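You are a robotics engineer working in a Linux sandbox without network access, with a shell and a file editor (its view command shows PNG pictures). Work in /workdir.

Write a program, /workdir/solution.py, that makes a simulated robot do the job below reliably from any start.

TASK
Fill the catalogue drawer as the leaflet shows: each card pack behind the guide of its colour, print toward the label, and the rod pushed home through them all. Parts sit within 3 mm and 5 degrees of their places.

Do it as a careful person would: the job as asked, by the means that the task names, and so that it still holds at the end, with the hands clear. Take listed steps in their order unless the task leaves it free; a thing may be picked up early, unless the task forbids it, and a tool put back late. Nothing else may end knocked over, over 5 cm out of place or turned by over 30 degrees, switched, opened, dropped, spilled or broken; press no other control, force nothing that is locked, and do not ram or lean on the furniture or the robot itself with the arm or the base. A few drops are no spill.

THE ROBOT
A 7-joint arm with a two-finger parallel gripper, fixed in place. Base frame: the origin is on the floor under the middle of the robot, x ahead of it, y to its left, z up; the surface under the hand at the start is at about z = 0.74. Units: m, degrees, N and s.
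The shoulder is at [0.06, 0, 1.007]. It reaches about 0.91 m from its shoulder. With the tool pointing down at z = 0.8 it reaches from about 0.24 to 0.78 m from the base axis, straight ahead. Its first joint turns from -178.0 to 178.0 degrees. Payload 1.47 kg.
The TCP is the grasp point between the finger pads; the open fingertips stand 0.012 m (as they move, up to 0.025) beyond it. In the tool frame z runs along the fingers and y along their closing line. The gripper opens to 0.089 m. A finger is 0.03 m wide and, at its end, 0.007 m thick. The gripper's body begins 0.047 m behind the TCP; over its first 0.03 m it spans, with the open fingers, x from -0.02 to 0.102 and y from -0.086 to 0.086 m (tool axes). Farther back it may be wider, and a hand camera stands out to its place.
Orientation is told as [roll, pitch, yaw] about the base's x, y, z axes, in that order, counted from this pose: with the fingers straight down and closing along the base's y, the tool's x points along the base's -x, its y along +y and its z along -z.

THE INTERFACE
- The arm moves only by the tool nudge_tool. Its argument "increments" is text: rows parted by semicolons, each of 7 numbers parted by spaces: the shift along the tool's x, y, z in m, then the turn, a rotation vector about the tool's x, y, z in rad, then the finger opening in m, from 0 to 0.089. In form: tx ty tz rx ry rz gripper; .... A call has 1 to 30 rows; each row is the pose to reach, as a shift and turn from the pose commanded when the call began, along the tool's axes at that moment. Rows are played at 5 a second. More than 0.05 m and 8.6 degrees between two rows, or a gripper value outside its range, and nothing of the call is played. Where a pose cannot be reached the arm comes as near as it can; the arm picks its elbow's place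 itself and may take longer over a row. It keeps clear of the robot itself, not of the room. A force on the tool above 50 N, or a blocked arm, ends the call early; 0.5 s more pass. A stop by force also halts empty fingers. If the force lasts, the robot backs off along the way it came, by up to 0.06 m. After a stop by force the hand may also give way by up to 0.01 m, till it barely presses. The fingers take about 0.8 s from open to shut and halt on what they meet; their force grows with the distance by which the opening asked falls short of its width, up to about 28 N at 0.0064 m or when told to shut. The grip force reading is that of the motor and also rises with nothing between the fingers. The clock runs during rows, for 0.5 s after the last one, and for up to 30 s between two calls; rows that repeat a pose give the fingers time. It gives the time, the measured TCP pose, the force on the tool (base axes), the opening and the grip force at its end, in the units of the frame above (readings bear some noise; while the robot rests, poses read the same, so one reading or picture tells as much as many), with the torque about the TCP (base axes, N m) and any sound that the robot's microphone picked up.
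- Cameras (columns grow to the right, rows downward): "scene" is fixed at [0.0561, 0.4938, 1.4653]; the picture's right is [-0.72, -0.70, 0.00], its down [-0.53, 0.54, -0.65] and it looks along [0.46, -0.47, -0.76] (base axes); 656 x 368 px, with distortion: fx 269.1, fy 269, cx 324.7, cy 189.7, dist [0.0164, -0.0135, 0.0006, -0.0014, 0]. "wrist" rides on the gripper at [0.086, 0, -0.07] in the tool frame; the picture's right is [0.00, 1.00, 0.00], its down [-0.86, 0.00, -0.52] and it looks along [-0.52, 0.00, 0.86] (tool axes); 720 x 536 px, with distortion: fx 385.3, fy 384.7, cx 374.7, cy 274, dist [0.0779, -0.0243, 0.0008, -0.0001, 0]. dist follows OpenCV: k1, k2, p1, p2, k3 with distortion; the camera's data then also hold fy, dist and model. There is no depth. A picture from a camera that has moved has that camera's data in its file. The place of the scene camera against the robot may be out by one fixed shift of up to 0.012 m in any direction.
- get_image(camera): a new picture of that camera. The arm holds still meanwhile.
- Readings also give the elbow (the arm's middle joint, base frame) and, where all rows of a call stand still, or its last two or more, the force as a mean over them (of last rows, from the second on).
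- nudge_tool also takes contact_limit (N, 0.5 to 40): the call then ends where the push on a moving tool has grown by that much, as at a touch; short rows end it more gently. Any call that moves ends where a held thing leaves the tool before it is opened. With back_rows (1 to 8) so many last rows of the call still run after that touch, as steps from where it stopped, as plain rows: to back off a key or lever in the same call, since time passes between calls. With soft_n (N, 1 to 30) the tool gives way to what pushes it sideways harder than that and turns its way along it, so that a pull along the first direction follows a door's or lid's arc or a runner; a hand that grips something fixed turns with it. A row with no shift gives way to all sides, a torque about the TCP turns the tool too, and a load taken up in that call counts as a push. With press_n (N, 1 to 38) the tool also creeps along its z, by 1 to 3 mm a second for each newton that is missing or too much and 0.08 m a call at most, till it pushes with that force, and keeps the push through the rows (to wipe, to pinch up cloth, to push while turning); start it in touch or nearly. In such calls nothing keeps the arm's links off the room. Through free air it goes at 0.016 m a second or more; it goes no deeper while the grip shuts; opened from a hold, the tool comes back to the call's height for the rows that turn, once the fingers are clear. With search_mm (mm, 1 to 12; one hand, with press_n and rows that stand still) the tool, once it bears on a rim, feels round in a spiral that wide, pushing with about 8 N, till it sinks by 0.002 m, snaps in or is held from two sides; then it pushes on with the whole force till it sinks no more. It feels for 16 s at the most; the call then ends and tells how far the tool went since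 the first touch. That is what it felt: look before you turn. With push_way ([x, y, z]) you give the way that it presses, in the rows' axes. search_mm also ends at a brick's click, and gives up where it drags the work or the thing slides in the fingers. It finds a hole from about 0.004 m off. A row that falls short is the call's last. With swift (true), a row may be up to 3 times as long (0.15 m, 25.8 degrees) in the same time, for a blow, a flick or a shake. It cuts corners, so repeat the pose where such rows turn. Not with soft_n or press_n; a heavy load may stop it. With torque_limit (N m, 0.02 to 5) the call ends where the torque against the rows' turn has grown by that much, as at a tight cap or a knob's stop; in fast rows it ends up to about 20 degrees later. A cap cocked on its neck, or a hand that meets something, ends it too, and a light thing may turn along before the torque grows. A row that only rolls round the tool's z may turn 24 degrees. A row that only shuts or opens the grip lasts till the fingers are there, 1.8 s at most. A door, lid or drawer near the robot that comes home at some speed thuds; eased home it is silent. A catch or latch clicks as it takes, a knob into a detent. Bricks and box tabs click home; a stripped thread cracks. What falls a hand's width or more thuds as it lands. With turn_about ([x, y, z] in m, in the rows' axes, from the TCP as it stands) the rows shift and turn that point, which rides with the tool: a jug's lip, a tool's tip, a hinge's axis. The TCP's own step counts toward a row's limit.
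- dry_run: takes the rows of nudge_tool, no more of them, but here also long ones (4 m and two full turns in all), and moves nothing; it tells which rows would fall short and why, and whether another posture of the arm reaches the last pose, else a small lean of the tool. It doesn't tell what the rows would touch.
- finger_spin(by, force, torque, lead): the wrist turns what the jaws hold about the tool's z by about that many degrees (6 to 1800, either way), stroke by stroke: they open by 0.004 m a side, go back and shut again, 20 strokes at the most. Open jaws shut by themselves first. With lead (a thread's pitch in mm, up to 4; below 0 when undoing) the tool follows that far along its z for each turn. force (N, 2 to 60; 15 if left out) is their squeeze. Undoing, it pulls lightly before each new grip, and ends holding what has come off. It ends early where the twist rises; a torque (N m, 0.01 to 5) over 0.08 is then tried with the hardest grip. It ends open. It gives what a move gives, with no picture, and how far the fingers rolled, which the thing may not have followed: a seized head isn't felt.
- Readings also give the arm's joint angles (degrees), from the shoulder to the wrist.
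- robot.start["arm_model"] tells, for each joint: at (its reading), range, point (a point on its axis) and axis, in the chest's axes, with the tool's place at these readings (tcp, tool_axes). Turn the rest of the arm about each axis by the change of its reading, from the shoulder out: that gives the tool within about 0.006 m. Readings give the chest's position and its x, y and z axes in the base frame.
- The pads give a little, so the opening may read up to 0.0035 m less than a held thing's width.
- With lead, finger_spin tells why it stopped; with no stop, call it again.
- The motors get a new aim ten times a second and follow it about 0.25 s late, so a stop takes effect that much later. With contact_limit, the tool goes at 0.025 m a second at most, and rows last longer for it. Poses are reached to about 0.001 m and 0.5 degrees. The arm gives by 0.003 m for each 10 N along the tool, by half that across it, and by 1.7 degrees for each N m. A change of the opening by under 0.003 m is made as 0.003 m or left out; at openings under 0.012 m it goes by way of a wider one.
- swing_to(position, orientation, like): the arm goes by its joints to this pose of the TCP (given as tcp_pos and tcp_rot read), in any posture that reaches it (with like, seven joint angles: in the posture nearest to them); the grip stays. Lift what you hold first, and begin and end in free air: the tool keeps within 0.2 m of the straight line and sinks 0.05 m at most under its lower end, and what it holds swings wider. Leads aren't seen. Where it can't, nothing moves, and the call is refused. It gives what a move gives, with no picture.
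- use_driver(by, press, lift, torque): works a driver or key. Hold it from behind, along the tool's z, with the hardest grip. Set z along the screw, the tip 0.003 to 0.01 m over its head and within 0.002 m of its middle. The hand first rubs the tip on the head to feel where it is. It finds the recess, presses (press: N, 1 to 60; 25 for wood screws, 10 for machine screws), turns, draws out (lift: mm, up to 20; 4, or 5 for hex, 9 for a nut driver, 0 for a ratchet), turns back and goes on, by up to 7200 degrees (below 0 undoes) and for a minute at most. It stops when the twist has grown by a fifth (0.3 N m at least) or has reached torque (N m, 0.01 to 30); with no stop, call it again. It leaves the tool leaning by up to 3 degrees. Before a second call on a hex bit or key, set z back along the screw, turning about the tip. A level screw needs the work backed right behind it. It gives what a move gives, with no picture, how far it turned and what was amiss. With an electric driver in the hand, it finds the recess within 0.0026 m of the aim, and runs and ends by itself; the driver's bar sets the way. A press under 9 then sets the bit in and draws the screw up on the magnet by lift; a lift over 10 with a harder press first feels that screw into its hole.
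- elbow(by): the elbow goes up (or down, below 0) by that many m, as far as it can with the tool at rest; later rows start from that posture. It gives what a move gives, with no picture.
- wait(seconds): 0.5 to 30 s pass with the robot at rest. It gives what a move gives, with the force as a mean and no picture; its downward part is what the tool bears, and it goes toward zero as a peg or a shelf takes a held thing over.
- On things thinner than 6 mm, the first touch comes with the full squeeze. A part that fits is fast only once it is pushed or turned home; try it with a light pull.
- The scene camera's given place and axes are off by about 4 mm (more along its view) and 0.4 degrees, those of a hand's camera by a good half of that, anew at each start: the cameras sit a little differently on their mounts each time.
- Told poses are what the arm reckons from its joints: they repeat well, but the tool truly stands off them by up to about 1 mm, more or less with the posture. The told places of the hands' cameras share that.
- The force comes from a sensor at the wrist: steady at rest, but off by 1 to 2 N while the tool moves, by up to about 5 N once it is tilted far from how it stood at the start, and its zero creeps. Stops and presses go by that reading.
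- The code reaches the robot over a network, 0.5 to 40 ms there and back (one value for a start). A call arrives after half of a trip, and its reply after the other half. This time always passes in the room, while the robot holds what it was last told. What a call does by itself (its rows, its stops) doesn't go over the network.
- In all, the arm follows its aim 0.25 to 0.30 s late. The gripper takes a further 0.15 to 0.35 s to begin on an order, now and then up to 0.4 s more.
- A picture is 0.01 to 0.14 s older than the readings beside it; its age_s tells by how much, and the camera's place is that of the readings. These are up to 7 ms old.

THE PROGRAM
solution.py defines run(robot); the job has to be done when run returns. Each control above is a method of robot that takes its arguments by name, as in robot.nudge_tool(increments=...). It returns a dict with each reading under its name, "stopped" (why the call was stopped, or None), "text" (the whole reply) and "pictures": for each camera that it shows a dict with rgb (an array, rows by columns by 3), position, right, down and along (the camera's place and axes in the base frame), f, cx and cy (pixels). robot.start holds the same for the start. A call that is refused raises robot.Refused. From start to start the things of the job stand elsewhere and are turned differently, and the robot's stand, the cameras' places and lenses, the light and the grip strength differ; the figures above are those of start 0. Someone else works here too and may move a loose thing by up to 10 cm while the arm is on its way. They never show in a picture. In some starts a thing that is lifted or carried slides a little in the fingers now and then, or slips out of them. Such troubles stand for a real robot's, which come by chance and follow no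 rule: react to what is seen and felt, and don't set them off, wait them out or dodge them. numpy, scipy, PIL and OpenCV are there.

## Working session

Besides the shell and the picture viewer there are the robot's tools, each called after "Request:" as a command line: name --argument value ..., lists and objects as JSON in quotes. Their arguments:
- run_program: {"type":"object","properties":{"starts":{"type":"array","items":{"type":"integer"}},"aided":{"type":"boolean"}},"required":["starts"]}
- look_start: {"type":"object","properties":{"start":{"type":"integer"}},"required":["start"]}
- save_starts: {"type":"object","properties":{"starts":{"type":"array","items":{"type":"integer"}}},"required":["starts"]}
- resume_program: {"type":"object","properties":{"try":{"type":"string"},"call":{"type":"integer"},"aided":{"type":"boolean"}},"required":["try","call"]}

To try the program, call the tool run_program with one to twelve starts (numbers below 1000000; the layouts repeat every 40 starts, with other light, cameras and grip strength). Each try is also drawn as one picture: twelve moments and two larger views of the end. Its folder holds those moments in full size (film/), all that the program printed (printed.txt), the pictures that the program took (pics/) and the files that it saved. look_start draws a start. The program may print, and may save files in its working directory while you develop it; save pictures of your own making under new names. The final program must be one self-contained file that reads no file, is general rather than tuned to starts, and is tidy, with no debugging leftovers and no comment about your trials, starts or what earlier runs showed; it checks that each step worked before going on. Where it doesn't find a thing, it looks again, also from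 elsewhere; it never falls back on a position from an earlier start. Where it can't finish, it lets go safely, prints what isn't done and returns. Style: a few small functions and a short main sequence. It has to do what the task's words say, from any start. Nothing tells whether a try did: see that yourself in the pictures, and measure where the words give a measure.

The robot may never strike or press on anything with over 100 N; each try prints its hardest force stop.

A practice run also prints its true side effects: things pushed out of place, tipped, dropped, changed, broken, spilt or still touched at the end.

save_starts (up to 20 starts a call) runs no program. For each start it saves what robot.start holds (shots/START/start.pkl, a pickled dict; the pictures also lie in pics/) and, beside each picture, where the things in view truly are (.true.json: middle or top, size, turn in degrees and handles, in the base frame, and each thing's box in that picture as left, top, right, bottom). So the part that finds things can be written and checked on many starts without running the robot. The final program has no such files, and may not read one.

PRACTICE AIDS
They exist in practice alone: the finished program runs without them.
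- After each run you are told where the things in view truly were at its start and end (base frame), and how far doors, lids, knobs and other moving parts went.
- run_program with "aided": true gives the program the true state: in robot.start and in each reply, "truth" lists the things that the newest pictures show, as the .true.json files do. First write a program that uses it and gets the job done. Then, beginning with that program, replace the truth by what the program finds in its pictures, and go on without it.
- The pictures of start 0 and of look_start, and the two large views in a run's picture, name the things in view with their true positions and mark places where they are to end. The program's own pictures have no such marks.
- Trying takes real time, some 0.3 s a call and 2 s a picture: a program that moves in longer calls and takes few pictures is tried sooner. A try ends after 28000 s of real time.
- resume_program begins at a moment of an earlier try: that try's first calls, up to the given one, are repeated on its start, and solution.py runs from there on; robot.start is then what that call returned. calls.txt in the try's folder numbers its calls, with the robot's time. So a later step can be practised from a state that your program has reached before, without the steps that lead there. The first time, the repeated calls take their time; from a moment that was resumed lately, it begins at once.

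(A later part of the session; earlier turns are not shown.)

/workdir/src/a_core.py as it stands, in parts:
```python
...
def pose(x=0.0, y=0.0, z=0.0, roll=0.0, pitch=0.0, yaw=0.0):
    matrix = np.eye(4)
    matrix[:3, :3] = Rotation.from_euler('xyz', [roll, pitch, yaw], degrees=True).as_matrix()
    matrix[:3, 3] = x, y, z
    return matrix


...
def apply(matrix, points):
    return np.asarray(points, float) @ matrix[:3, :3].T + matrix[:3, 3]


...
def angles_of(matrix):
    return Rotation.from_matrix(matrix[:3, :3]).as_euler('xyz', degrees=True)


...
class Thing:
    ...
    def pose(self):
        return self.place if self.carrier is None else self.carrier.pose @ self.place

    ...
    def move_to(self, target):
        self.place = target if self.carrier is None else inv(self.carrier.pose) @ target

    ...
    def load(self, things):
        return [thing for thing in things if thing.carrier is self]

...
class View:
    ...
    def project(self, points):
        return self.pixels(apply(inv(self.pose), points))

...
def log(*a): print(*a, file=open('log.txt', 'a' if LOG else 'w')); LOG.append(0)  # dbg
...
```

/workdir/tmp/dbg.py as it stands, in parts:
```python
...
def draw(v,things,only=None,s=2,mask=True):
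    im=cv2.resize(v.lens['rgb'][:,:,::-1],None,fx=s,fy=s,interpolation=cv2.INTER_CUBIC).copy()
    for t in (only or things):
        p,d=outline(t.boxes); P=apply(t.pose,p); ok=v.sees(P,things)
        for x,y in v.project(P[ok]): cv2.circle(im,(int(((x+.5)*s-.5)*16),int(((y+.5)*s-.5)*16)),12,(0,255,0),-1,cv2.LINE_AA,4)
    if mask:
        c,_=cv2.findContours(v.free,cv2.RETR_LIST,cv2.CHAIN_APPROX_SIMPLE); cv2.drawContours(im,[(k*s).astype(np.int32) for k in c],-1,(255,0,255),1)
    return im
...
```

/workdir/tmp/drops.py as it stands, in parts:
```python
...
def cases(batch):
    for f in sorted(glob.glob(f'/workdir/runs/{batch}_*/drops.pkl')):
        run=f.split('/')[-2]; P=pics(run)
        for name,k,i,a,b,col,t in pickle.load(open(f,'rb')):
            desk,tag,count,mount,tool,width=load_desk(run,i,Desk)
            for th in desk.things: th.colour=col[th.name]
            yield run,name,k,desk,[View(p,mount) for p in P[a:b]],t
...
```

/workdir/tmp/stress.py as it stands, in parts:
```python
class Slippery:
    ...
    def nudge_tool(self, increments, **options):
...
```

View /workdir/tmp/v.png

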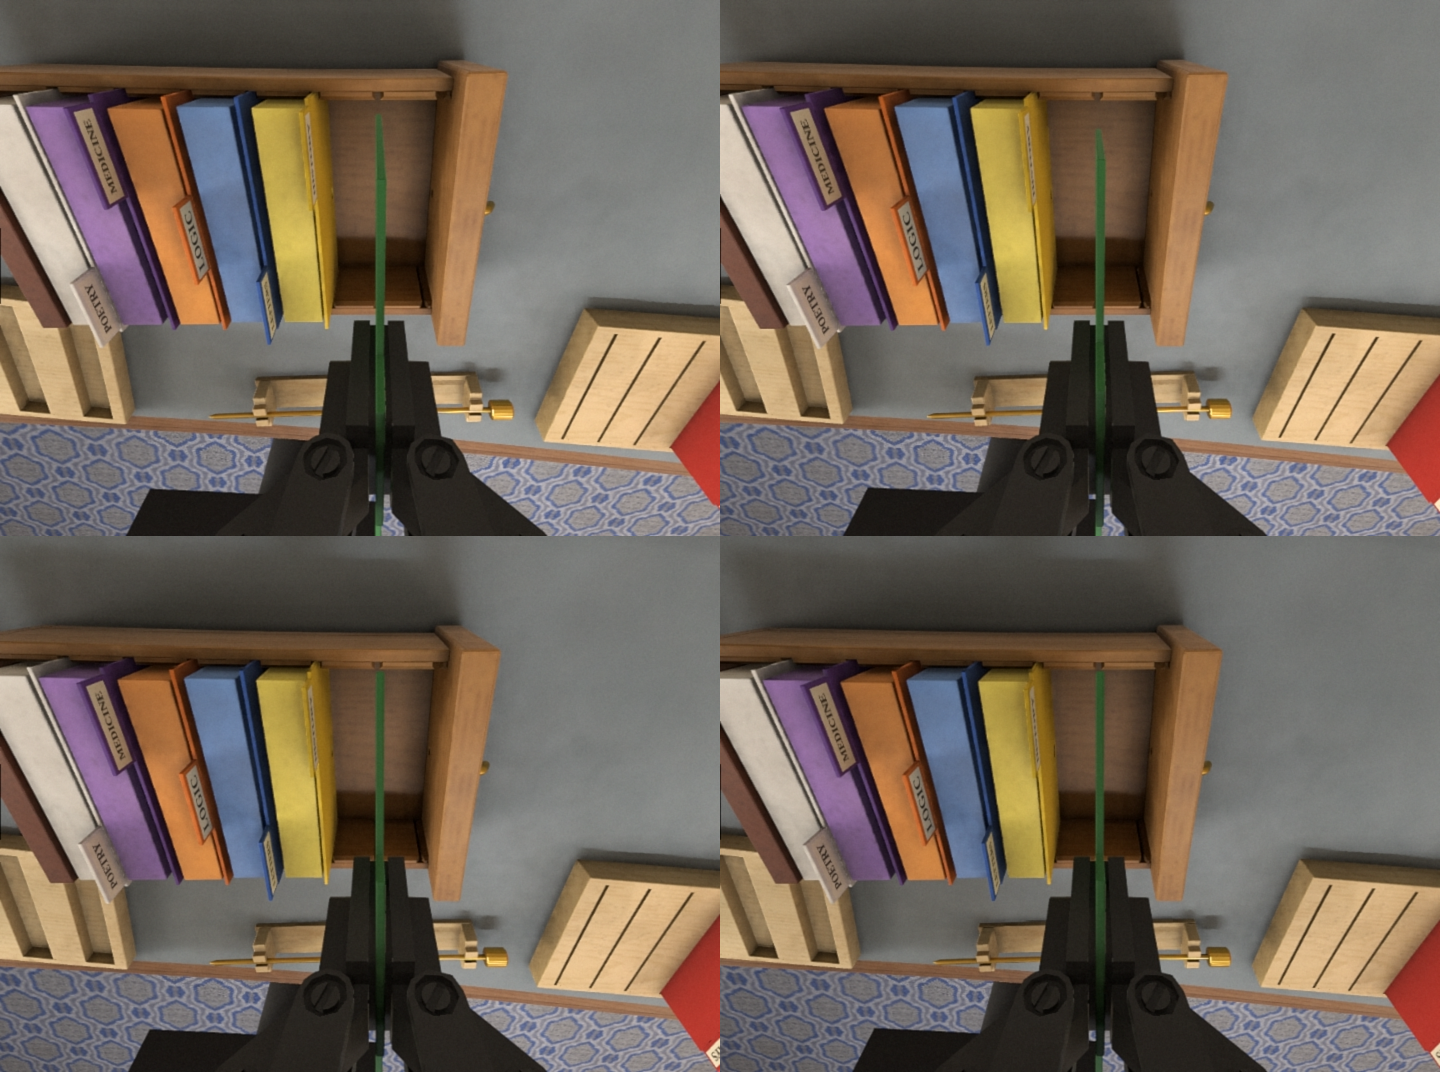

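```bash
cd /workdir && for d in runs/020_* runs/021_* runs/027_*; do grep -A14 "^follower grip" $d/log.txt | grep "placed\|down" | head -2 | tr '\n' ' ' | cut -c1-150; echo; done; for d in runs/020_* runs/021_* runs/027_*; do grep -A14 "^white pack grip" $d/log.txt | grep "placed" | head -1; done
```

```text
   down [-0.3 -0.3  3.9] [-0.  -0.1  0.1] [-0.8, -0.2, -1.1]    placed 0.83 [ 0.  -0.5 -0.4] [-0.2 -0.1 -0.2] 



   down [ 0.  -0.2  4.7] [-0.  -0.1 -0.2] [-0.3, -0.4, -1.0]    placed 0.73 [ 0.9 -0.7 -1. ] [ 0.  -0.  -0.1] 



   down [-0.1  0.3  4.5] [ 0.  -0.1 -0.1] [0.3, 0.3, -0.8]    placed 0.69 [ 0.4  0.2 -0.4] [-0.1  0.2  0.1] 

   down [-0.2 -0.   4.5] [-0.1 -0.1 -0.1] [0.5, 0.0, -0.9]    placed 0.56 [ 1.2 -0.4  0.2] [0.4 0.2 0.3] 

   down [ 0.1 -0.4  6.9] [-0.1  0.1  0. ] [-0.3, 0.0, -0.8]    placed 0.85 [-0.1 -0.7 -0.6] [ 0.  -0.1 -0.2] 

   down [-0.1  0.   4.2] [ 0.2  0.2 -0.2] [0.6, -0.6, -0.9]    placed 0.8 [-0.3  0.3 -1.2] [ 0.   0.1 -0.1] 

   down [-0.1 -0.3  7.4] [-0. -0. -0.] [0.2, 0.1, -0.5]    placed 0.71 [ 0.8  0.2 -0.4] [ 0.1 -0.   0.4] 

   down [0.1 0.3 4. ] [ 0.1  0.  -0.2] [-0.1, -0.3, -1.2]    placed 0.78 [-0.1 -0.6 -1. ] [ 0.2 -0.  -0. ] 

   down [ 0.2 -0.1  3.9] [-0.2  0.   0.2] [-0.4, 0.4, -1.1]    placed 0.78 [ 0.4 -0.6 -0.1] [-0.  -0.3  0.6] 

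   down [0.1 0.8 4.6] [0.2 0.1 0.2] [0.5, -0.7, -0.7]    placed 0.71 [ 0.2 -0.1 -0.6] [ 0.   0.1 -0.3] 

   down [ 0.6 -0.4  4.5] [-0.2 -0.2 -0.2] [0.2, -0.4, -1.4]    placed 0.74 [-0.2  0.  -1.2] [-0.  -0.1 -0.2] 

   down [-0.5 -0.   3.7] [-0.   0.1 -0.2] [0.5, -0.6, -0.6]    placed 0.73 [ 0.3 -1.  -0.3] [ 0.3 -0.3  0.2] 

   down [0.1 0.5 4.4] [-0.1 -0.1 -0.1] [-0.4, 0.2, -0.5]    placed 0.79 [-0.   0.  -0.4] [-0.   0.1  0.1] 

   down [ 0.2 -0.6  7.7] [ 0.1  0.  -0.2] [-0.1, -0.3, -0.8]    placed 0.76 [ 0.1  0.6 -0.7] [-0.  -0.1 -0.2] 

   down [ 0.  -0.4  4. ] [-0.1 -0.1 -0.2] [0.2, 0.6, -0.5]    placed 0.69 [-0.7  1.2 -0. ] [-0.5 -0.2 -0. ] 

   down [-0.1  0.3  4.6] [-0.   0.2 -0.1] [-0.1, -0.6, -0.1]    placed 0.82 [-0.2 -0.3 -0.5] [ 0.  -0.  -0.2] 

   down [0.1 0.  6.4] [0.  0.3 0.1] [0.3, -0.1, -0.6]    placed 0.75 [ 1.6 -0.1 -0.4] [-0.   0.   0.7] 

   down [ 0.4 -0.2  3.2] [ 0.  -0.1  0.1] [-0.8, 0.1, -0.7]    placed 0.86 [ 0.4 -0.8 -0.4] [-0.1 -0.3  0.1] 

   down [0.4 1.  3.3] [0.2 0.2 0.1] [-0.1, -0.3, -1.1]    placed 0.59 [ 0.   0.6 -0.7] [-0.1  0.1  0.2] 

   down [ 0.5 -0.   6.6] [-0.1 -0.2 -0. ] [0.0, 0.0, -0.6]    placed 0.84 [ 0.3 -0.1 -0. ] [ 0.1 -0.1  0.2] 

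   down [ 0.9 -0.2  2.9] [-0.1 -0.2  0. ] [0.4, -0.2, -1.1]    placed 0.8 [-0.5  0.5 -0.2] [-0.3 -0.3 -0.3] 

   down [-0.2 -0.4  3.2] [-0.2  0.1 -0.1] [0.2, -0.3, -0.6]    placed 0.8 [-0.   0.2 -0.7] [ 0.  -0.1 -0. ] 

   placed 0.95 [ 0.1  0.5 -0.3] [-0.1  0.   0.3]
   placed 0.95 [0.1 0.2 0. ] [-0.1 -0.   0.3]
   placed 0.99 [0.5 0.1 0.1] [ 0.1  0.  -0. ]
   placed 0.98 [-0.2 -0.3 -0. ] [ 0.1  0.  -0.2]
   placed 0.94 [-0.9  0.1 -0.2] [-0.1 -0.1 -0.1]
   placed 0.98 [-0.3  0.2 -0. ] [-0.  -0.1  0.8]
   placed 0.99 [ 0.1  0.2 -0.6] [-0.  -0.1  1.3]
   placed 0.96 [-0.1 -0.5 -0. ] [-0.1 -0.1 -0.4]
   placed 0.95 [-0.4 -0.2  0.5] [0.1 0.  0.2]
   placed 0.95 [-0.2 -0.1 -0.3] [0.1 0.  0.1]
   placed 0.99 [-0.4 -0.  -0.2] [-0.1 -0.1 -0.5]
   placed 0.97 [-0.5  0.3  0. ] [ 0.  -0.1 -0.5]
   placed 0.97 [-0.1  0.2 -0.4] [ 0.1  0.  -0.4]
   placed 0.93 [-0.7  0.1  0.3] [ 0.1 -0.1  0.3]
   placed 0.98 [ 0.1  0.  -0.1] [-0.1 -0.   0.2]
   placed 0.97 [ 0.3 -0.9 -0. ] [-0.1 -0.1  0.2]
   placed 0.98 [ 0.1 -0.4  0.1] [-0.2 -0.1 -0.4]
   placed 0.99 [-0.3  0.4  0.7] [0.2 0.1 0.6]
   placed 0.95 [-0.3 -0.1 -0.2] [ 0.2 -0.   0.2]
   placed 0.86 [-0.4 -0.2  0.7] [-0.2  0.  -1.1]
   placed 0.95 [ 0.3  0.2 -0. ] [0.1 0.  0.5]
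```

```bash
cd /workdir && cat > solution.py <<'E'
def run(robot):
    print(robot.start['text'])
    s=robot.nudge_tool(increments=';'.join(['0 0 0 0 0 0 0']*3)); print(s['text'])
    robot.get_image(camera='wrist')
E
```

```text
(no output)
```

Request:
resume_program --try "027_start86" --call 58

```text
start 86: the program ran to its end; ended at 101 s after 2 calls; force stops 1, the hardest at 79 N; side effects: cc drawer is still touched; picture: runs/028_start86/film.png
truly, at the start (base frame, m): catalogue drawer middle [0.45, 0.027, 0.787], turned -95.0 degrees; guide card middle [0.424, -0.317, 0.793], turned -72.0 degrees; card pack middle [0.577, 0.379, 0.783], turned -112.0 degrees; guide card middle [0.457, -0.42, 0.793], turned -72.0 degrees; card pack middle [0.282, 0.448, 0.783], turned -85.0 degrees; guide card middle [0.391, -0.214, 0.793], turned -72.0 degrees; card pack middle [0.297, 0.28, 0.783], turned -85.0 degrees; guide card middle [0.435, -0.352, 0.793], turned -72.0 degrees; card pack middle [0.555, 0.327, 0.783], turned -112.0 degrees; guide card middle [0.402, -0.249, 0.793], turned -72.0 degrees; card pack middle [0.292, 0.336, 0.783], turned -85.0 degrees; guide card middle [0.446, -0.386, 0.793], turned -72.0 degrees; card pack middle [0.598, 0.43, 0.783], turned -112.0 degrees; guide card middle [0.413, -0.283, 0.793], turned -72.0 degrees; card pack middle [0.287, 0.392, 0.783], turned -85.0 degrees; follower block middle [0.534, 0.275, 0.785], turned -112.0 degrees
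truly, at the end (base frame, m): catalogue drawer middle [0.449, 0.03, 0.787], turned -94.0 degrees; guide card middle [0.424, -0.317, 0.793], turned -72.0 degrees; card pack middle [0.577, 0.379, 0.783], turned -112.0 degrees; guide card middle [0.457, -0.42, 0.793], turned -72.0 degrees; guide card middle [0.391, -0.214, 0.793], turned -72.0 degrees; card pack middle [0.297, 0.28, 0.783], turned -85.0 degrees; guide card middle [0.435, -0.352, 0.793], turned -72.0 degrees; card pack middle [0.555, 0.327, 0.783], turned -112.0 degrees; guide card middle [0.402, -0.249, 0.793], turned -72.0 degrees; card pack middle [0.292, 0.336, 0.783], turned -85.0 degrees; guide card middle [0.446, -0.386, 0.793], turned -72.0 degrees; card pack middle [0.598, 0.43, 0.783], turned -112.0 degrees; guide card middle [0.413, -0.283, 0.793], turned -72.0 degrees; follower block middle [0.534, 0.275, 0.785], turned -112.0 degrees; card rod middle [0.292, -0.001, 0.77], turned -91.0 degrees; rod rest middle [0.291, -0.007, 0.757], turned -91.0 degrees
time_s: 99.7
tcp_pos: [0.3799, 0.0121, 0.7991]
tcp_rot: [0.0, -0.1, -94.9]
force: [0.0, 0.0, 0.2]
ft_torque: [0.01, 0.01, 0.0]
width: 0.0304
gripper_force: 0.0
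joint angles: [3.9, -8.9, -1.8, 159.0, -0.7, 29.9, -82.4]
elbow: [0.0671, -0.0011, 1.3051]
joints allow a turn about the tool's z of: [300.0, -100.0]
chest position: [0.0, -0.0, 1.0071]
chest axes: [[1.0, 0.0, 0.0], [0.0, 1.0, 0.0], [0.0, 0.0, 1.0]]
time_s: 101.4
tcp_pos: [0.3786, 0.0128, 0.7974]
tcp_rot: [-0.2, -0.1, -94.2]
force: [-1.0, 1.6, 0.2]
mean force: [-1.48, 0.21, 2.28]
ft_torque: [0.16, 0.07, 0.31]
width: 0.0099
gripper_force: 26.6
joint angles: [4.0, -8.6, -1.9, 159.2, -0.6, 29.7, -83.0]
elbow: [0.0679, -0.0009, 1.3049]
joints allow a turn about the tool's z of: [300.0, -100.0]
chest position: [0.0, -0.0, 1.0071]
chest axes: [[1.0, 0.0, 0.0001], [0.0, 1.0, 0.0], [-0.0001, 0.0, 1.0]]
stops so far: 1, the hardest at 79 N
stopped in row 3: the force on the tool passed its limit at 79 N (the readings are from after the stop); the commanded pose is now the measured one
```

```bash
cd /workdir && cat > solution.py <<'E'
import numpy as np
def run(robot):
    rng=np.random.default_rng(0)
    cur=np.zeros(3)
    def go(p,o,n=1):
        nonlocal cur
        d=(np.array(p)-cur)/1000; cur=np.array(p,float)
        return robot.nudge_tool(increments=';'.join(['%f %f %f 0 0 0 %f'%(*d,o/1000)]*n))
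    for name,x,steps in (('direct',0,(0,)),('on slot',16,(0,)),('steps',0,(16,7,0))):
        out=[]
        for k in range(25):
            p=(x+rng.uniform(-2,2),rng.uniform(-1.5,1.5),rng.uniform(-1,1))
            go(p,30,2); st=''
            for o in steps:
                s=go(p,o,3)
                if s['stopped']: st+=s['stopped'][55:66]
            out.append(st or round(s['width']*1e3,1))
            go(p,30,3)
        print(name,out)
E
```

```text
(no output)
```

Request:
resume_program --try "027_start86" --call 58

```text
start 86: the program ran to its end; ended at 500 s after 275 calls; force stops 1, the hardest at 87 N; side effects: none; picture: runs/029_start86/film.png
truly, at the start (base frame, m): catalogue drawer middle [0.45, 0.027, 0.787], turned -95.0 degrees; guide card middle [0.424, -0.317, 0.793], turned -72.0 degrees; card pack middle [0.577, 0.379, 0.783], turned -112.0 degrees; guide card middle [0.457, -0.42, 0.793], turned -72.0 degrees; card pack middle [0.282, 0.448, 0.783], turned -85.0 degrees; guide card middle [0.391, -0.214, 0.793], turned -72.0 degrees; card pack middle [0.297, 0.28, 0.783], turned -85.0 degrees; guide card middle [0.435, -0.352, 0.793], turned -72.0 degrees; card pack middle [0.555, 0.327, 0.783], turned -112.0 degrees; guide card middle [0.402, -0.249, 0.793], turned -72.0 degrees; card pack middle [0.292, 0.336, 0.783], turned -85.0 degrees; guide card middle [0.446, -0.386, 0.793], turned -72.0 degrees; card pack middle [0.598, 0.43, 0.783], turned -112.0 degrees; guide card middle [0.413, -0.283, 0.793], turned -72.0 degrees; card pack middle [0.287, 0.392, 0.783], turned -85.0 degrees; follower block middle [0.534, 0.275, 0.785], turned -112.0 degrees
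truly, at the end (base frame, m): catalogue drawer middle [0.444, 0.03, 0.787], turned -95.0 degrees; guide card middle [0.424, -0.317, 0.793], turned -72.0 degrees; card pack middle [0.577, 0.379, 0.783], turned -112.0 degrees; guide card middle [0.457, -0.42, 0.793], turned -72.0 degrees; guide card middle [0.391, -0.214, 0.793], turned -72.0 degrees; card pack middle [0.297, 0.28, 0.783], turned -85.0 degrees; guide card middle [0.435, -0.352, 0.793], turned -72.0 degrees; card pack middle [0.555, 0.327, 0.783], turned -112.0 degrees; guide card middle [0.402, -0.249, 0.793], turned -72.0 degrees; guide card middle [0.446, -0.386, 0.793], turned -72.0 degrees; card pack middle [0.598, 0.43, 0.783], turned -112.0 degrees; guide card middle [0.413, -0.283, 0.793], turned -72.0 degrees; follower block middle [0.534, 0.275, 0.785], turned -112.0 degrees; card rod middle [0.292, -0.001, 0.77], turned -91.0 degrees; rod rest middle [0.291, -0.007, 0.757], turned -91.0 degrees; leaflet middle [0.689, -0.065, 0.873], turned -89.0 degrees
direct [9.9, 9.9, 9.9, 9.9, 9.9, 9.9, 9.9, 9.9, 9.9, 9.9, 9.9, 9.9, 9.9, 9.9, 9.9, 9.9, 9.9, 9.9, 9.9, 9.9, 9.9, 9.9, 9.9, 9.9, 9.9]
on slot [9.9, 9.9, 9.9, 9.9, 9.9, 9.9, 9.9, 9.9, 9.9, 9.9, 9.9, 9.9, 9.9, 9.9, 9.9, 9.9, 9.9, 9.9, 9.9, 9.9, 9.9, 9.9, 9.9, 9.9, 9.9]
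steps [9.9, 9.9, 9.9, 9.9, 9.9, 9.9, 't at 87 N (', 9.9, 9.9, 9.9, 9.9, 9.9, 9.9, 9.9, 9.9, 9.9, 9.9, 9.9, 9.9, 9.9, 9.9, 9.9, 9.9, 9.9, 9.9]
```

```bash
cd /workdir && python - <<'E'
s=open('solution.py').read()
s=s.replace("(('direct',0,(0,)),('on slot',16,(0,)),('steps',0,(16,7,0)))","(('on slot',16,(0,)),('direct',0,(0,)))").replace('range(25)','range(130)').replace("print(name,out)","print(name,[(i,o) for i,o in enumerate(out) if isinstance(o,str) or abs(o-9.9)>0.3])")
open('solution.py','w').write(s)
E
```

```text
(no output)
```

Request:
resume_program --try "027_start86" --call 58

```text
start 86: the program ran to its end; ended at 1232 s after 780 calls; force stops 4, the hardest at 79 N; side effects: none; picture: runs/030_start86/film.png
truly, at the start (base frame, m): catalogue drawer middle [0.45, 0.027, 0.787], turned -95.0 degrees; guide card middle [0.424, -0.317, 0.793], turned -72.0 degrees; card pack middle [0.577, 0.379, 0.783], turned -112.0 degrees; guide card middle [0.457, -0.42, 0.793], turned -72.0 degrees; card pack middle [0.282, 0.448, 0.783], turned -85.0 degrees; guide card middle [0.391, -0.214, 0.793], turned -72.0 degrees; card pack middle [0.297, 0.28, 0.783], turned -85.0 degrees; guide card middle [0.435, -0.352, 0.793], turned -72.0 degrees; card pack middle [0.555, 0.327, 0.783], turned -112.0 degrees; guide card middle [0.402, -0.249, 0.793], turned -72.0 degrees; card pack middle [0.292, 0.336, 0.783], turned -85.0 degrees; guide card middle [0.446, -0.386, 0.793], turned -72.0 degrees; card pack middle [0.598, 0.43, 0.783], turned -112.0 degrees; guide card middle [0.413, -0.283, 0.793], turned -72.0 degrees; card pack middle [0.287, 0.392, 0.783], turned -85.0 degrees; follower block middle [0.534, 0.275, 0.785],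 turned -112.0 degrees
truly, at the end (base frame, m): catalogue drawer middle [0.447, 0.041, 0.787], turned -94.0 degrees; guide card middle [0.424, -0.317, 0.793], turned -72.0 degrees; card pack middle [0.577, 0.379, 0.783], turned -112.0 degrees; guide card middle [0.457, -0.42, 0.793], turned -72.0 degrees; guide card middle [0.391, -0.214, 0.793], turned -72.0 degrees; card pack middle [0.297, 0.28, 0.783], turned -85.0 degrees; guide card middle [0.435, -0.352, 0.793], turned -72.0 degrees; card pack middle [0.555, 0.327, 0.783], turned -112.0 degrees; guide card middle [0.402, -0.249, 0.793], turned -72.0 degrees; card pack middle [0.292, 0.336, 0.783], turned -85.0 degrees; guide card middle [0.446, -0.386, 0.793], turned -72.0 degrees; card pack middle [0.598, 0.43, 0.783], turned -112.0 degrees; guide card middle [0.413, -0.283, 0.793], turned -72.0 degrees; follower block middle [0.534, 0.275, 0.785], turned -112.0 degrees; card rod middle [0.292, -0.001, 0.77], turned -91.0 degrees; rod rest middle [0.291, -0.007, 0.757], turned -91.0 degrees
on slot [(39, 't at 68 N ('), (111, 't at 73 N (')]
direct [(56, 't at 67 N (')]
```

```bash
cd /workdir && cat tmp/last.py; python - <<'E'
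import cv2,glob,numpy as np
f=sorted(glob.glob('/workdir/runs/027_start122/pics/*wrist.png'))
ims=[cv2.imread(x) for x in f[-6:-2]]
cv2.imwrite('/workdir/tmp/v.png',cv2.resize(np.vstack([np.hstack(ims[:2]),np.hstack(ims[2:])]),None,fx=0.75,fy=0.75,interpolation=cv2.INTER_AREA))
E
```

```text
from dbg import *
from d_job import Desk
# last located view of each run of a batch (or given snap indices)
ims=[]
for d in sorted(glob.glob(f'/workdir/runs/{sys.argv[1]}*')):
    run=d.split('/')[-1]; S=pickle.load(open(d+'/snaps.pkl','rb')); idx=[i for i,s in enumerate(S) if s[0]=='located']
    F=sorted(glob.glob(d+'/pics/*_wrist.png'))
    for i in (idx if len(sys.argv)>2 else idx[-1:]):
        desk,tag,count,mount,tool,width=load_desk(run,i,Desk); loose=[t for t in desk.things if t.carrier is None and t.name in {**PACKS,**GUIDES}]
        for f in (F[count-3:count+1] if len(sys.argv)<3 else F[count-1:count]):
            v=View(pic(f),mount); im=draw(v,desk.things,loose,s=1,mask=False)[90:440,170:570].copy(); cv2.putText(im,f'{run[9:]} s{i} '+f[-13:-10],(3,14),0,0.5,(0,0,255),2); ims.append(im)
while len(ims)%4: ims.append(ims[0]*0)
cv2.imwrite('/workdir/tmp/a.png',np.vstack([np.hstack(ims[i:i+4]) for i in range(0,len(ims),4)]))
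```

View /workdir/tmp/v.png

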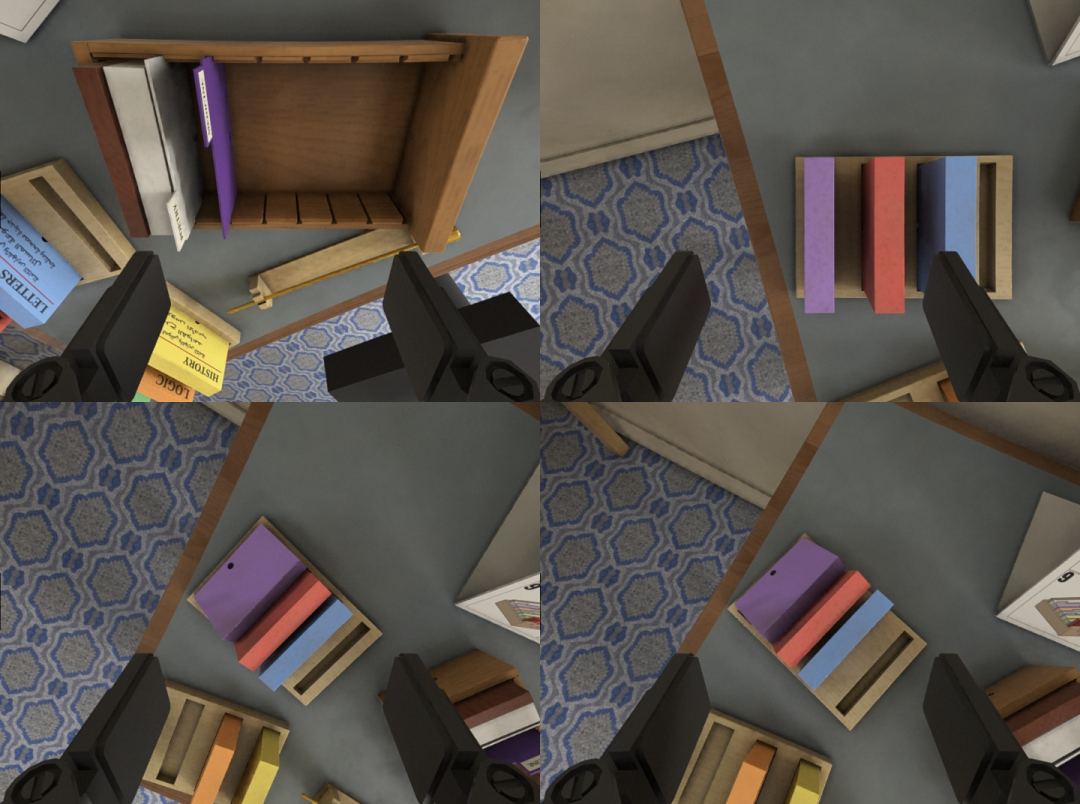

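```bash
cd /workdir/tmp && cat drops.py | head -40; cat > t31.py <<'E'
from drops import *
from h_lost import *
GT=pickle.load(open('gt.pkl','rb')); SEL=list(map(int,sys.argv[1:]))
ims=[]
for n,(r,name,k,desk,V,t) in enumerate(cases('022')):
    if n not in SEL: continue
    part=desk.part(name); part.carrier=None; part.move_to(GT[n])
    print(n,r,name,part.pose[:3,3].round(),angles_of(part.pose).round())
    c=apply(part.pose,(0,0,37))
    vs=sorted(V,key=lambda v:np.linalg.norm(v.project(c[None])[0]-(360,268)))[:2]
    for v in vs:
        im=draw(v,desk.things,[part],s=1,mask=False); x,y=np.clip(v.project(c[None])[0],(150,130),(570,406)).astype(int)
        im=im[y-130:y+130,x-150:x+150].copy(); cv2.putText(im,f'{n}',(3,18),0,0.7,(0,0,255),2); ims.append(im)
while len(ims)%6: ims.append(ims[0]*0)
cv2.imwrite('a.png',np.vstack([np.hstack(ims[i:i+6]) for i in range(0,len(ims),6)]))
E
python t31.py 5 6 7 15 17 18 19 20 30
```

```text
from dbg import *
from d_job import Desk
def cases(batch):
    for f in sorted(glob.glob(f'/workdir/runs/{batch}_*/drops.pkl')):
        run=f.split('/')[-2]; P=pics(run)
        for name,k,i,a,b,col,t in pickle.load(open(f,'rb')):
            desk,tag,count,mount,tool,width=load_desk(run,i,Desk)
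            for th in desk.things: th.colour=col[th.name]
            yield run,name,k,desk,[View(p,mount) for p in P[a:b]],t
if __name__=='__main__':
    ims=[]
    for run,name,k,desk,V,t in cases('022'):
        v=V[min(1,len(V)-1)]; im=cv2.resize(v.lens['rgb'][:400,110:610,::-1],None,fx=.56,fy=.56,interpolation=cv2.INTER_AREA).copy()
        cv2.putText(im,f'{run[9:]} {name} {k} n{len(V)}',(3,14),0,0.5,(0,0,255),2); ims.append(im)
    while len(ims)%7: ims.append(ims[0]*0)
    cv2.imwrite('a.png',np.vstack([np.hstack(ims[i:i+7]) for i in range(0,len(ims),7)])); print(t and t[0] if isinstance(t,list) else t)
5 022_start20 purple pack [578. 379. 757.] [  6.  24. -70.]
6 022_start20 red guide [ 656. -332.  742.] [ 153.   89. -106.]
7 022_start20 orange pack [409. 297. 770.] [ 10. -89.  90.]
15 022_start31 follower [559. 114. 760.] [ -15.   88. -114.]
17 022_start37 blue pack [362. 614. 753.] [  0. -25. -61.]
18 022_start37 white guide [668.  40. 766.] [  4.  53. -27.]
19 022_start37 yellow pack [221. 410. 757.] [  0. -55. -46.]
20 022_start4 green guide [ 431. -530.  769.] [180.  74.  81.]
30 022_start8 green guide [ 510. -138.  740.] [  -0.  -21. -103.]
```

View /workdir/tmp/a.png

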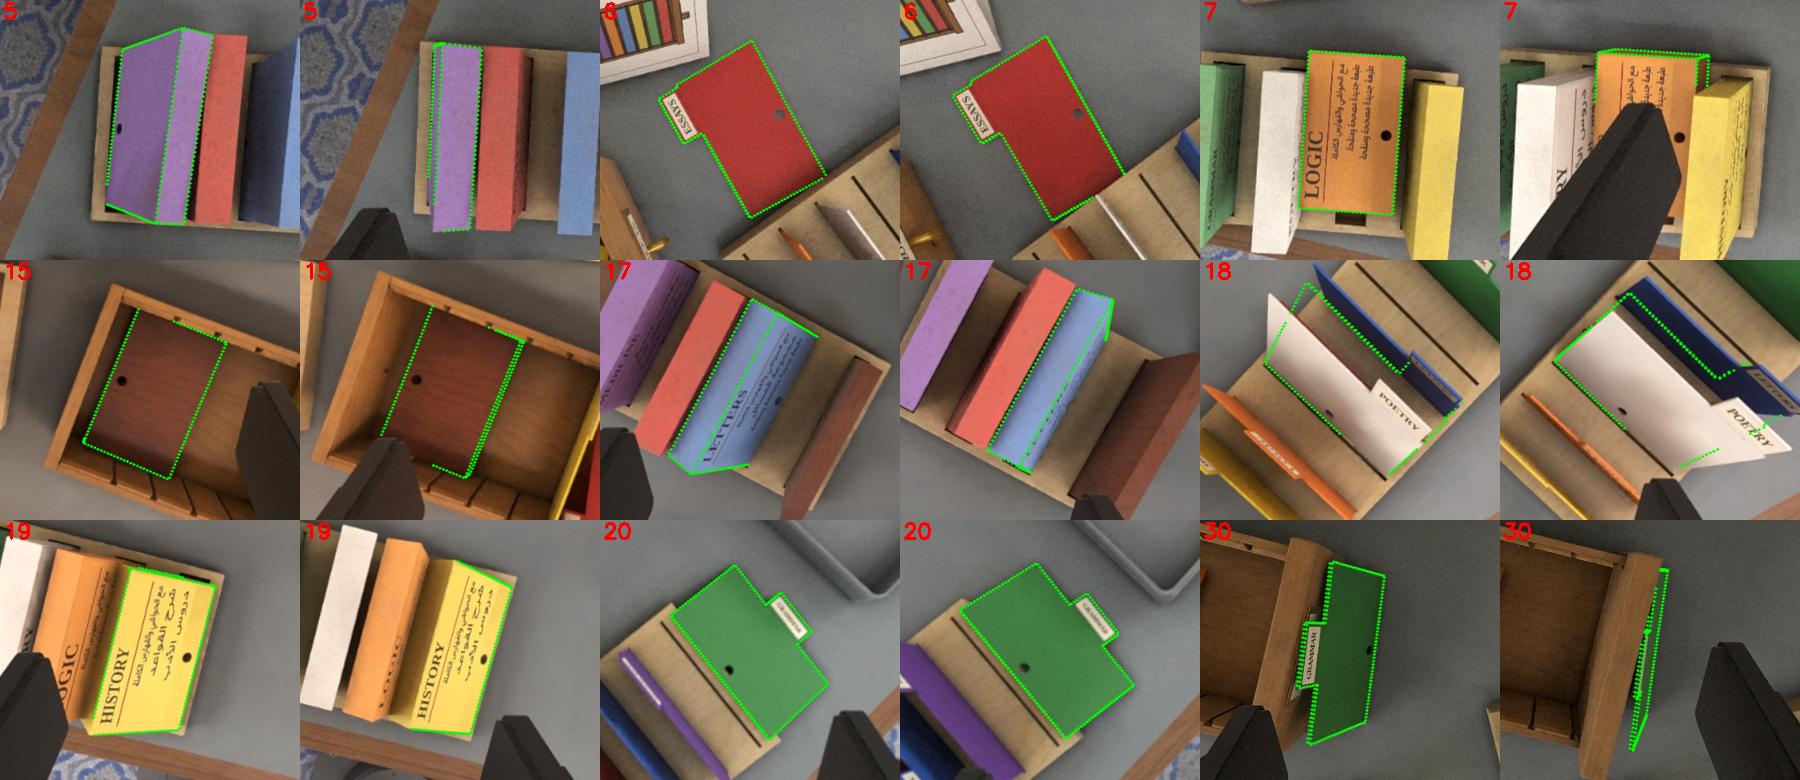

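```bash
cd /workdir && for d in runs/0{18,19,20,21,27}_*; do python - $d <<'E'
import sys
L=open(sys.argv[1]+'/log.txt').read().splitlines(); last=''
for l in L:
    if ' grip ' in l or l.startswith('rod plan'): last=l
    if 'DROPPED' in l or 'slipped' in l: print(sys.argv[1][5:],'|',last.split(' grip')[0],last.split(' t ')[-1],'|',l[:70])
E
done; ls runs | sed 's/_.*//' | uniq -c | tr '\n' ' '; grep -l "slipped" runs/*/printed.txt
```

```text
018_start118 | purple pack 200.8 | DROPPED stopped in row 4: the held thing left the tool; the commanded 
018_start119 | rod plan (20, 15, 0) t 579.0 579.0 | DROPPED stopped in row 10: the held thing left the tool; the commanded
018_start86 | blue pack 408.2 | DROPPED stopped in row 8: the held thing left the tool; the commanded 
020_start122 | white pack 221.1 | DROPPED stopped in row 7:  [508.8 298.6 951. ] 235.5 chest axes: [[
020_start158 | blue pack 327.9 | DROPPED stopped in row 4:  [767.7 292.7 864.1] 342.0 chest axes: [[
021_start122 | purple pack 241.0 | DROPPED stopped in row 4:  [655.4 401.8 949.2] 257.4 chest axes: [[
021_start158 | blue guide 307.9 | DROPPED stopped in row 15: [682.6   5.6 948.7] 325.0 chest axes: [[
027_start122 | purple pack 253.8 | DROPPED stopped in row 5:  [669.1 367.7 946. ] 264.3 chest axes: [[
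027_start158 | purple pack 225.7 | DROPPED stopped in row 4:  [718.1 389.5 947.5] 236.8 chest axes: [[
      1 002       1 004       1 005       1 006       1 007      12 008       1 009       1 010       1 011       1 012       1 013       1 014       1 015       1 016       6 017      10 018       1 019      10 020      10 021       8 022       4 023       1 024       1 025       1 026       6 027       1 028       1 029       1 030 runs/017_start69/printed.txt
runs/018_start119/printed.txt
```

```bash
cd /workdir && tail -n 8 runs/018_start119/log.txt | cut -c1-200; tail -n 8 runs/018_start119/calls.txt; ls runs/018_start119/film runs/018_start119/pics | tail -8; grep -h "rod in" runs/*/log.txt | cut -c1-90 | tail -32
```

```text
   rod rest 0.59 [-0.3 -0.3] -0.1
   rod 0.57 [-0.2 -0.  32. ]
   drawer 1.0 [-1.  -0.8] -0.1
  stop None [  7.5 -15.2  -2.3] [0.4, 0.2, -1.7]
  stop None [  1.9  -4.3 -23.4] [0.1, 0.2, -1.4]
  stop stopped in row 26: the force on the tool changed by as much as was ask [-6.  16.4  0.4] [-0.7, -1.9, -1.3]
   rod in False [13.4  1.4 24.6] [-0.7, -1.9, -1.3] [0.09, 0.11, 0.1]
DROPPED stopped in row 10: the held thing left the tool; the commanded pose is now the measured one [ 675.8 -225.2 1000.3] 616.9 heard: thud
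389 603.3 s nudge_tool
390 605.3 s nudge_tool
391 608.6 s nudge_tool
392 614.3 s nudge_tool
393 614.3 s get_image
394 614.3 s get_image
395 614.4 s get_image
396 616.9 s nudge_tool
433_wrist.json
433_wrist.png
440_wrist.json
440_wrist.png
441_wrist.json
441_wrist.png
442_scene.json
442_scene.png
   rod in False [13.4  1.4 24.6] [-0.7, -1.9, -1.3] [0.09, 0.11, 0.1]
   rod in True [-23.8  -0.5  24. ] [-3.0, -1.7, -0.2] [0.0, 0.05, 0.12]
   rod in [13.6 -0.4 25.1] [-1.6, 0.0, -0.7] [-0.05, -0.18, 0.08]
   rod in [-24.3  -0.2  23.8] [-0.1, 0.0, 0.3] [0.02, -0.02, 0.0]
   rod in [-23.8  -0.1  23.7] [-0.6, -0.9, 0.2] [0.15, 0.04, 0.06]
   rod in [-23.7  -0.3  24. ] [0.2, 0.1, -0.4] [0.02, 0.01, 0.0]
   rod in [-24.4   0.4  23.6] [0.3, 0.4, -1.2] [-0.06, 0.01, 0.02]
   rod in [-23.5  -0.2  23.8] [-1.9, -1.9, -1.3] [0.12, -0.06, 0.17]
   rod in [-24.1   0.7  24.4] [-0.5, -0.5, -0.4] [0.07, -0.05, 0.0]
   rod in [-24.3  -0.3  23.8] [0.1, -0.3, -0.9] [0.05, 0.04, -0.01]
   rod in [-24.6   0.2  23.7] [0.3, -0.8, 0.5] [0.07, -0.01, -0.01]
   rod in [-24.   -1.   24.2] [0.5, 0.7, -1.3] [-0.1, 0.06, 0.02]
   rod in [-23.7  -0.   24. ] [0.0, 0.9, 1.0] [0.06, 0.04, -0.05]
   rod in [-24.2   0.8  23.5] [-0.1, -0.4, -0.5] [0.08, 0.02, 0.0]
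```

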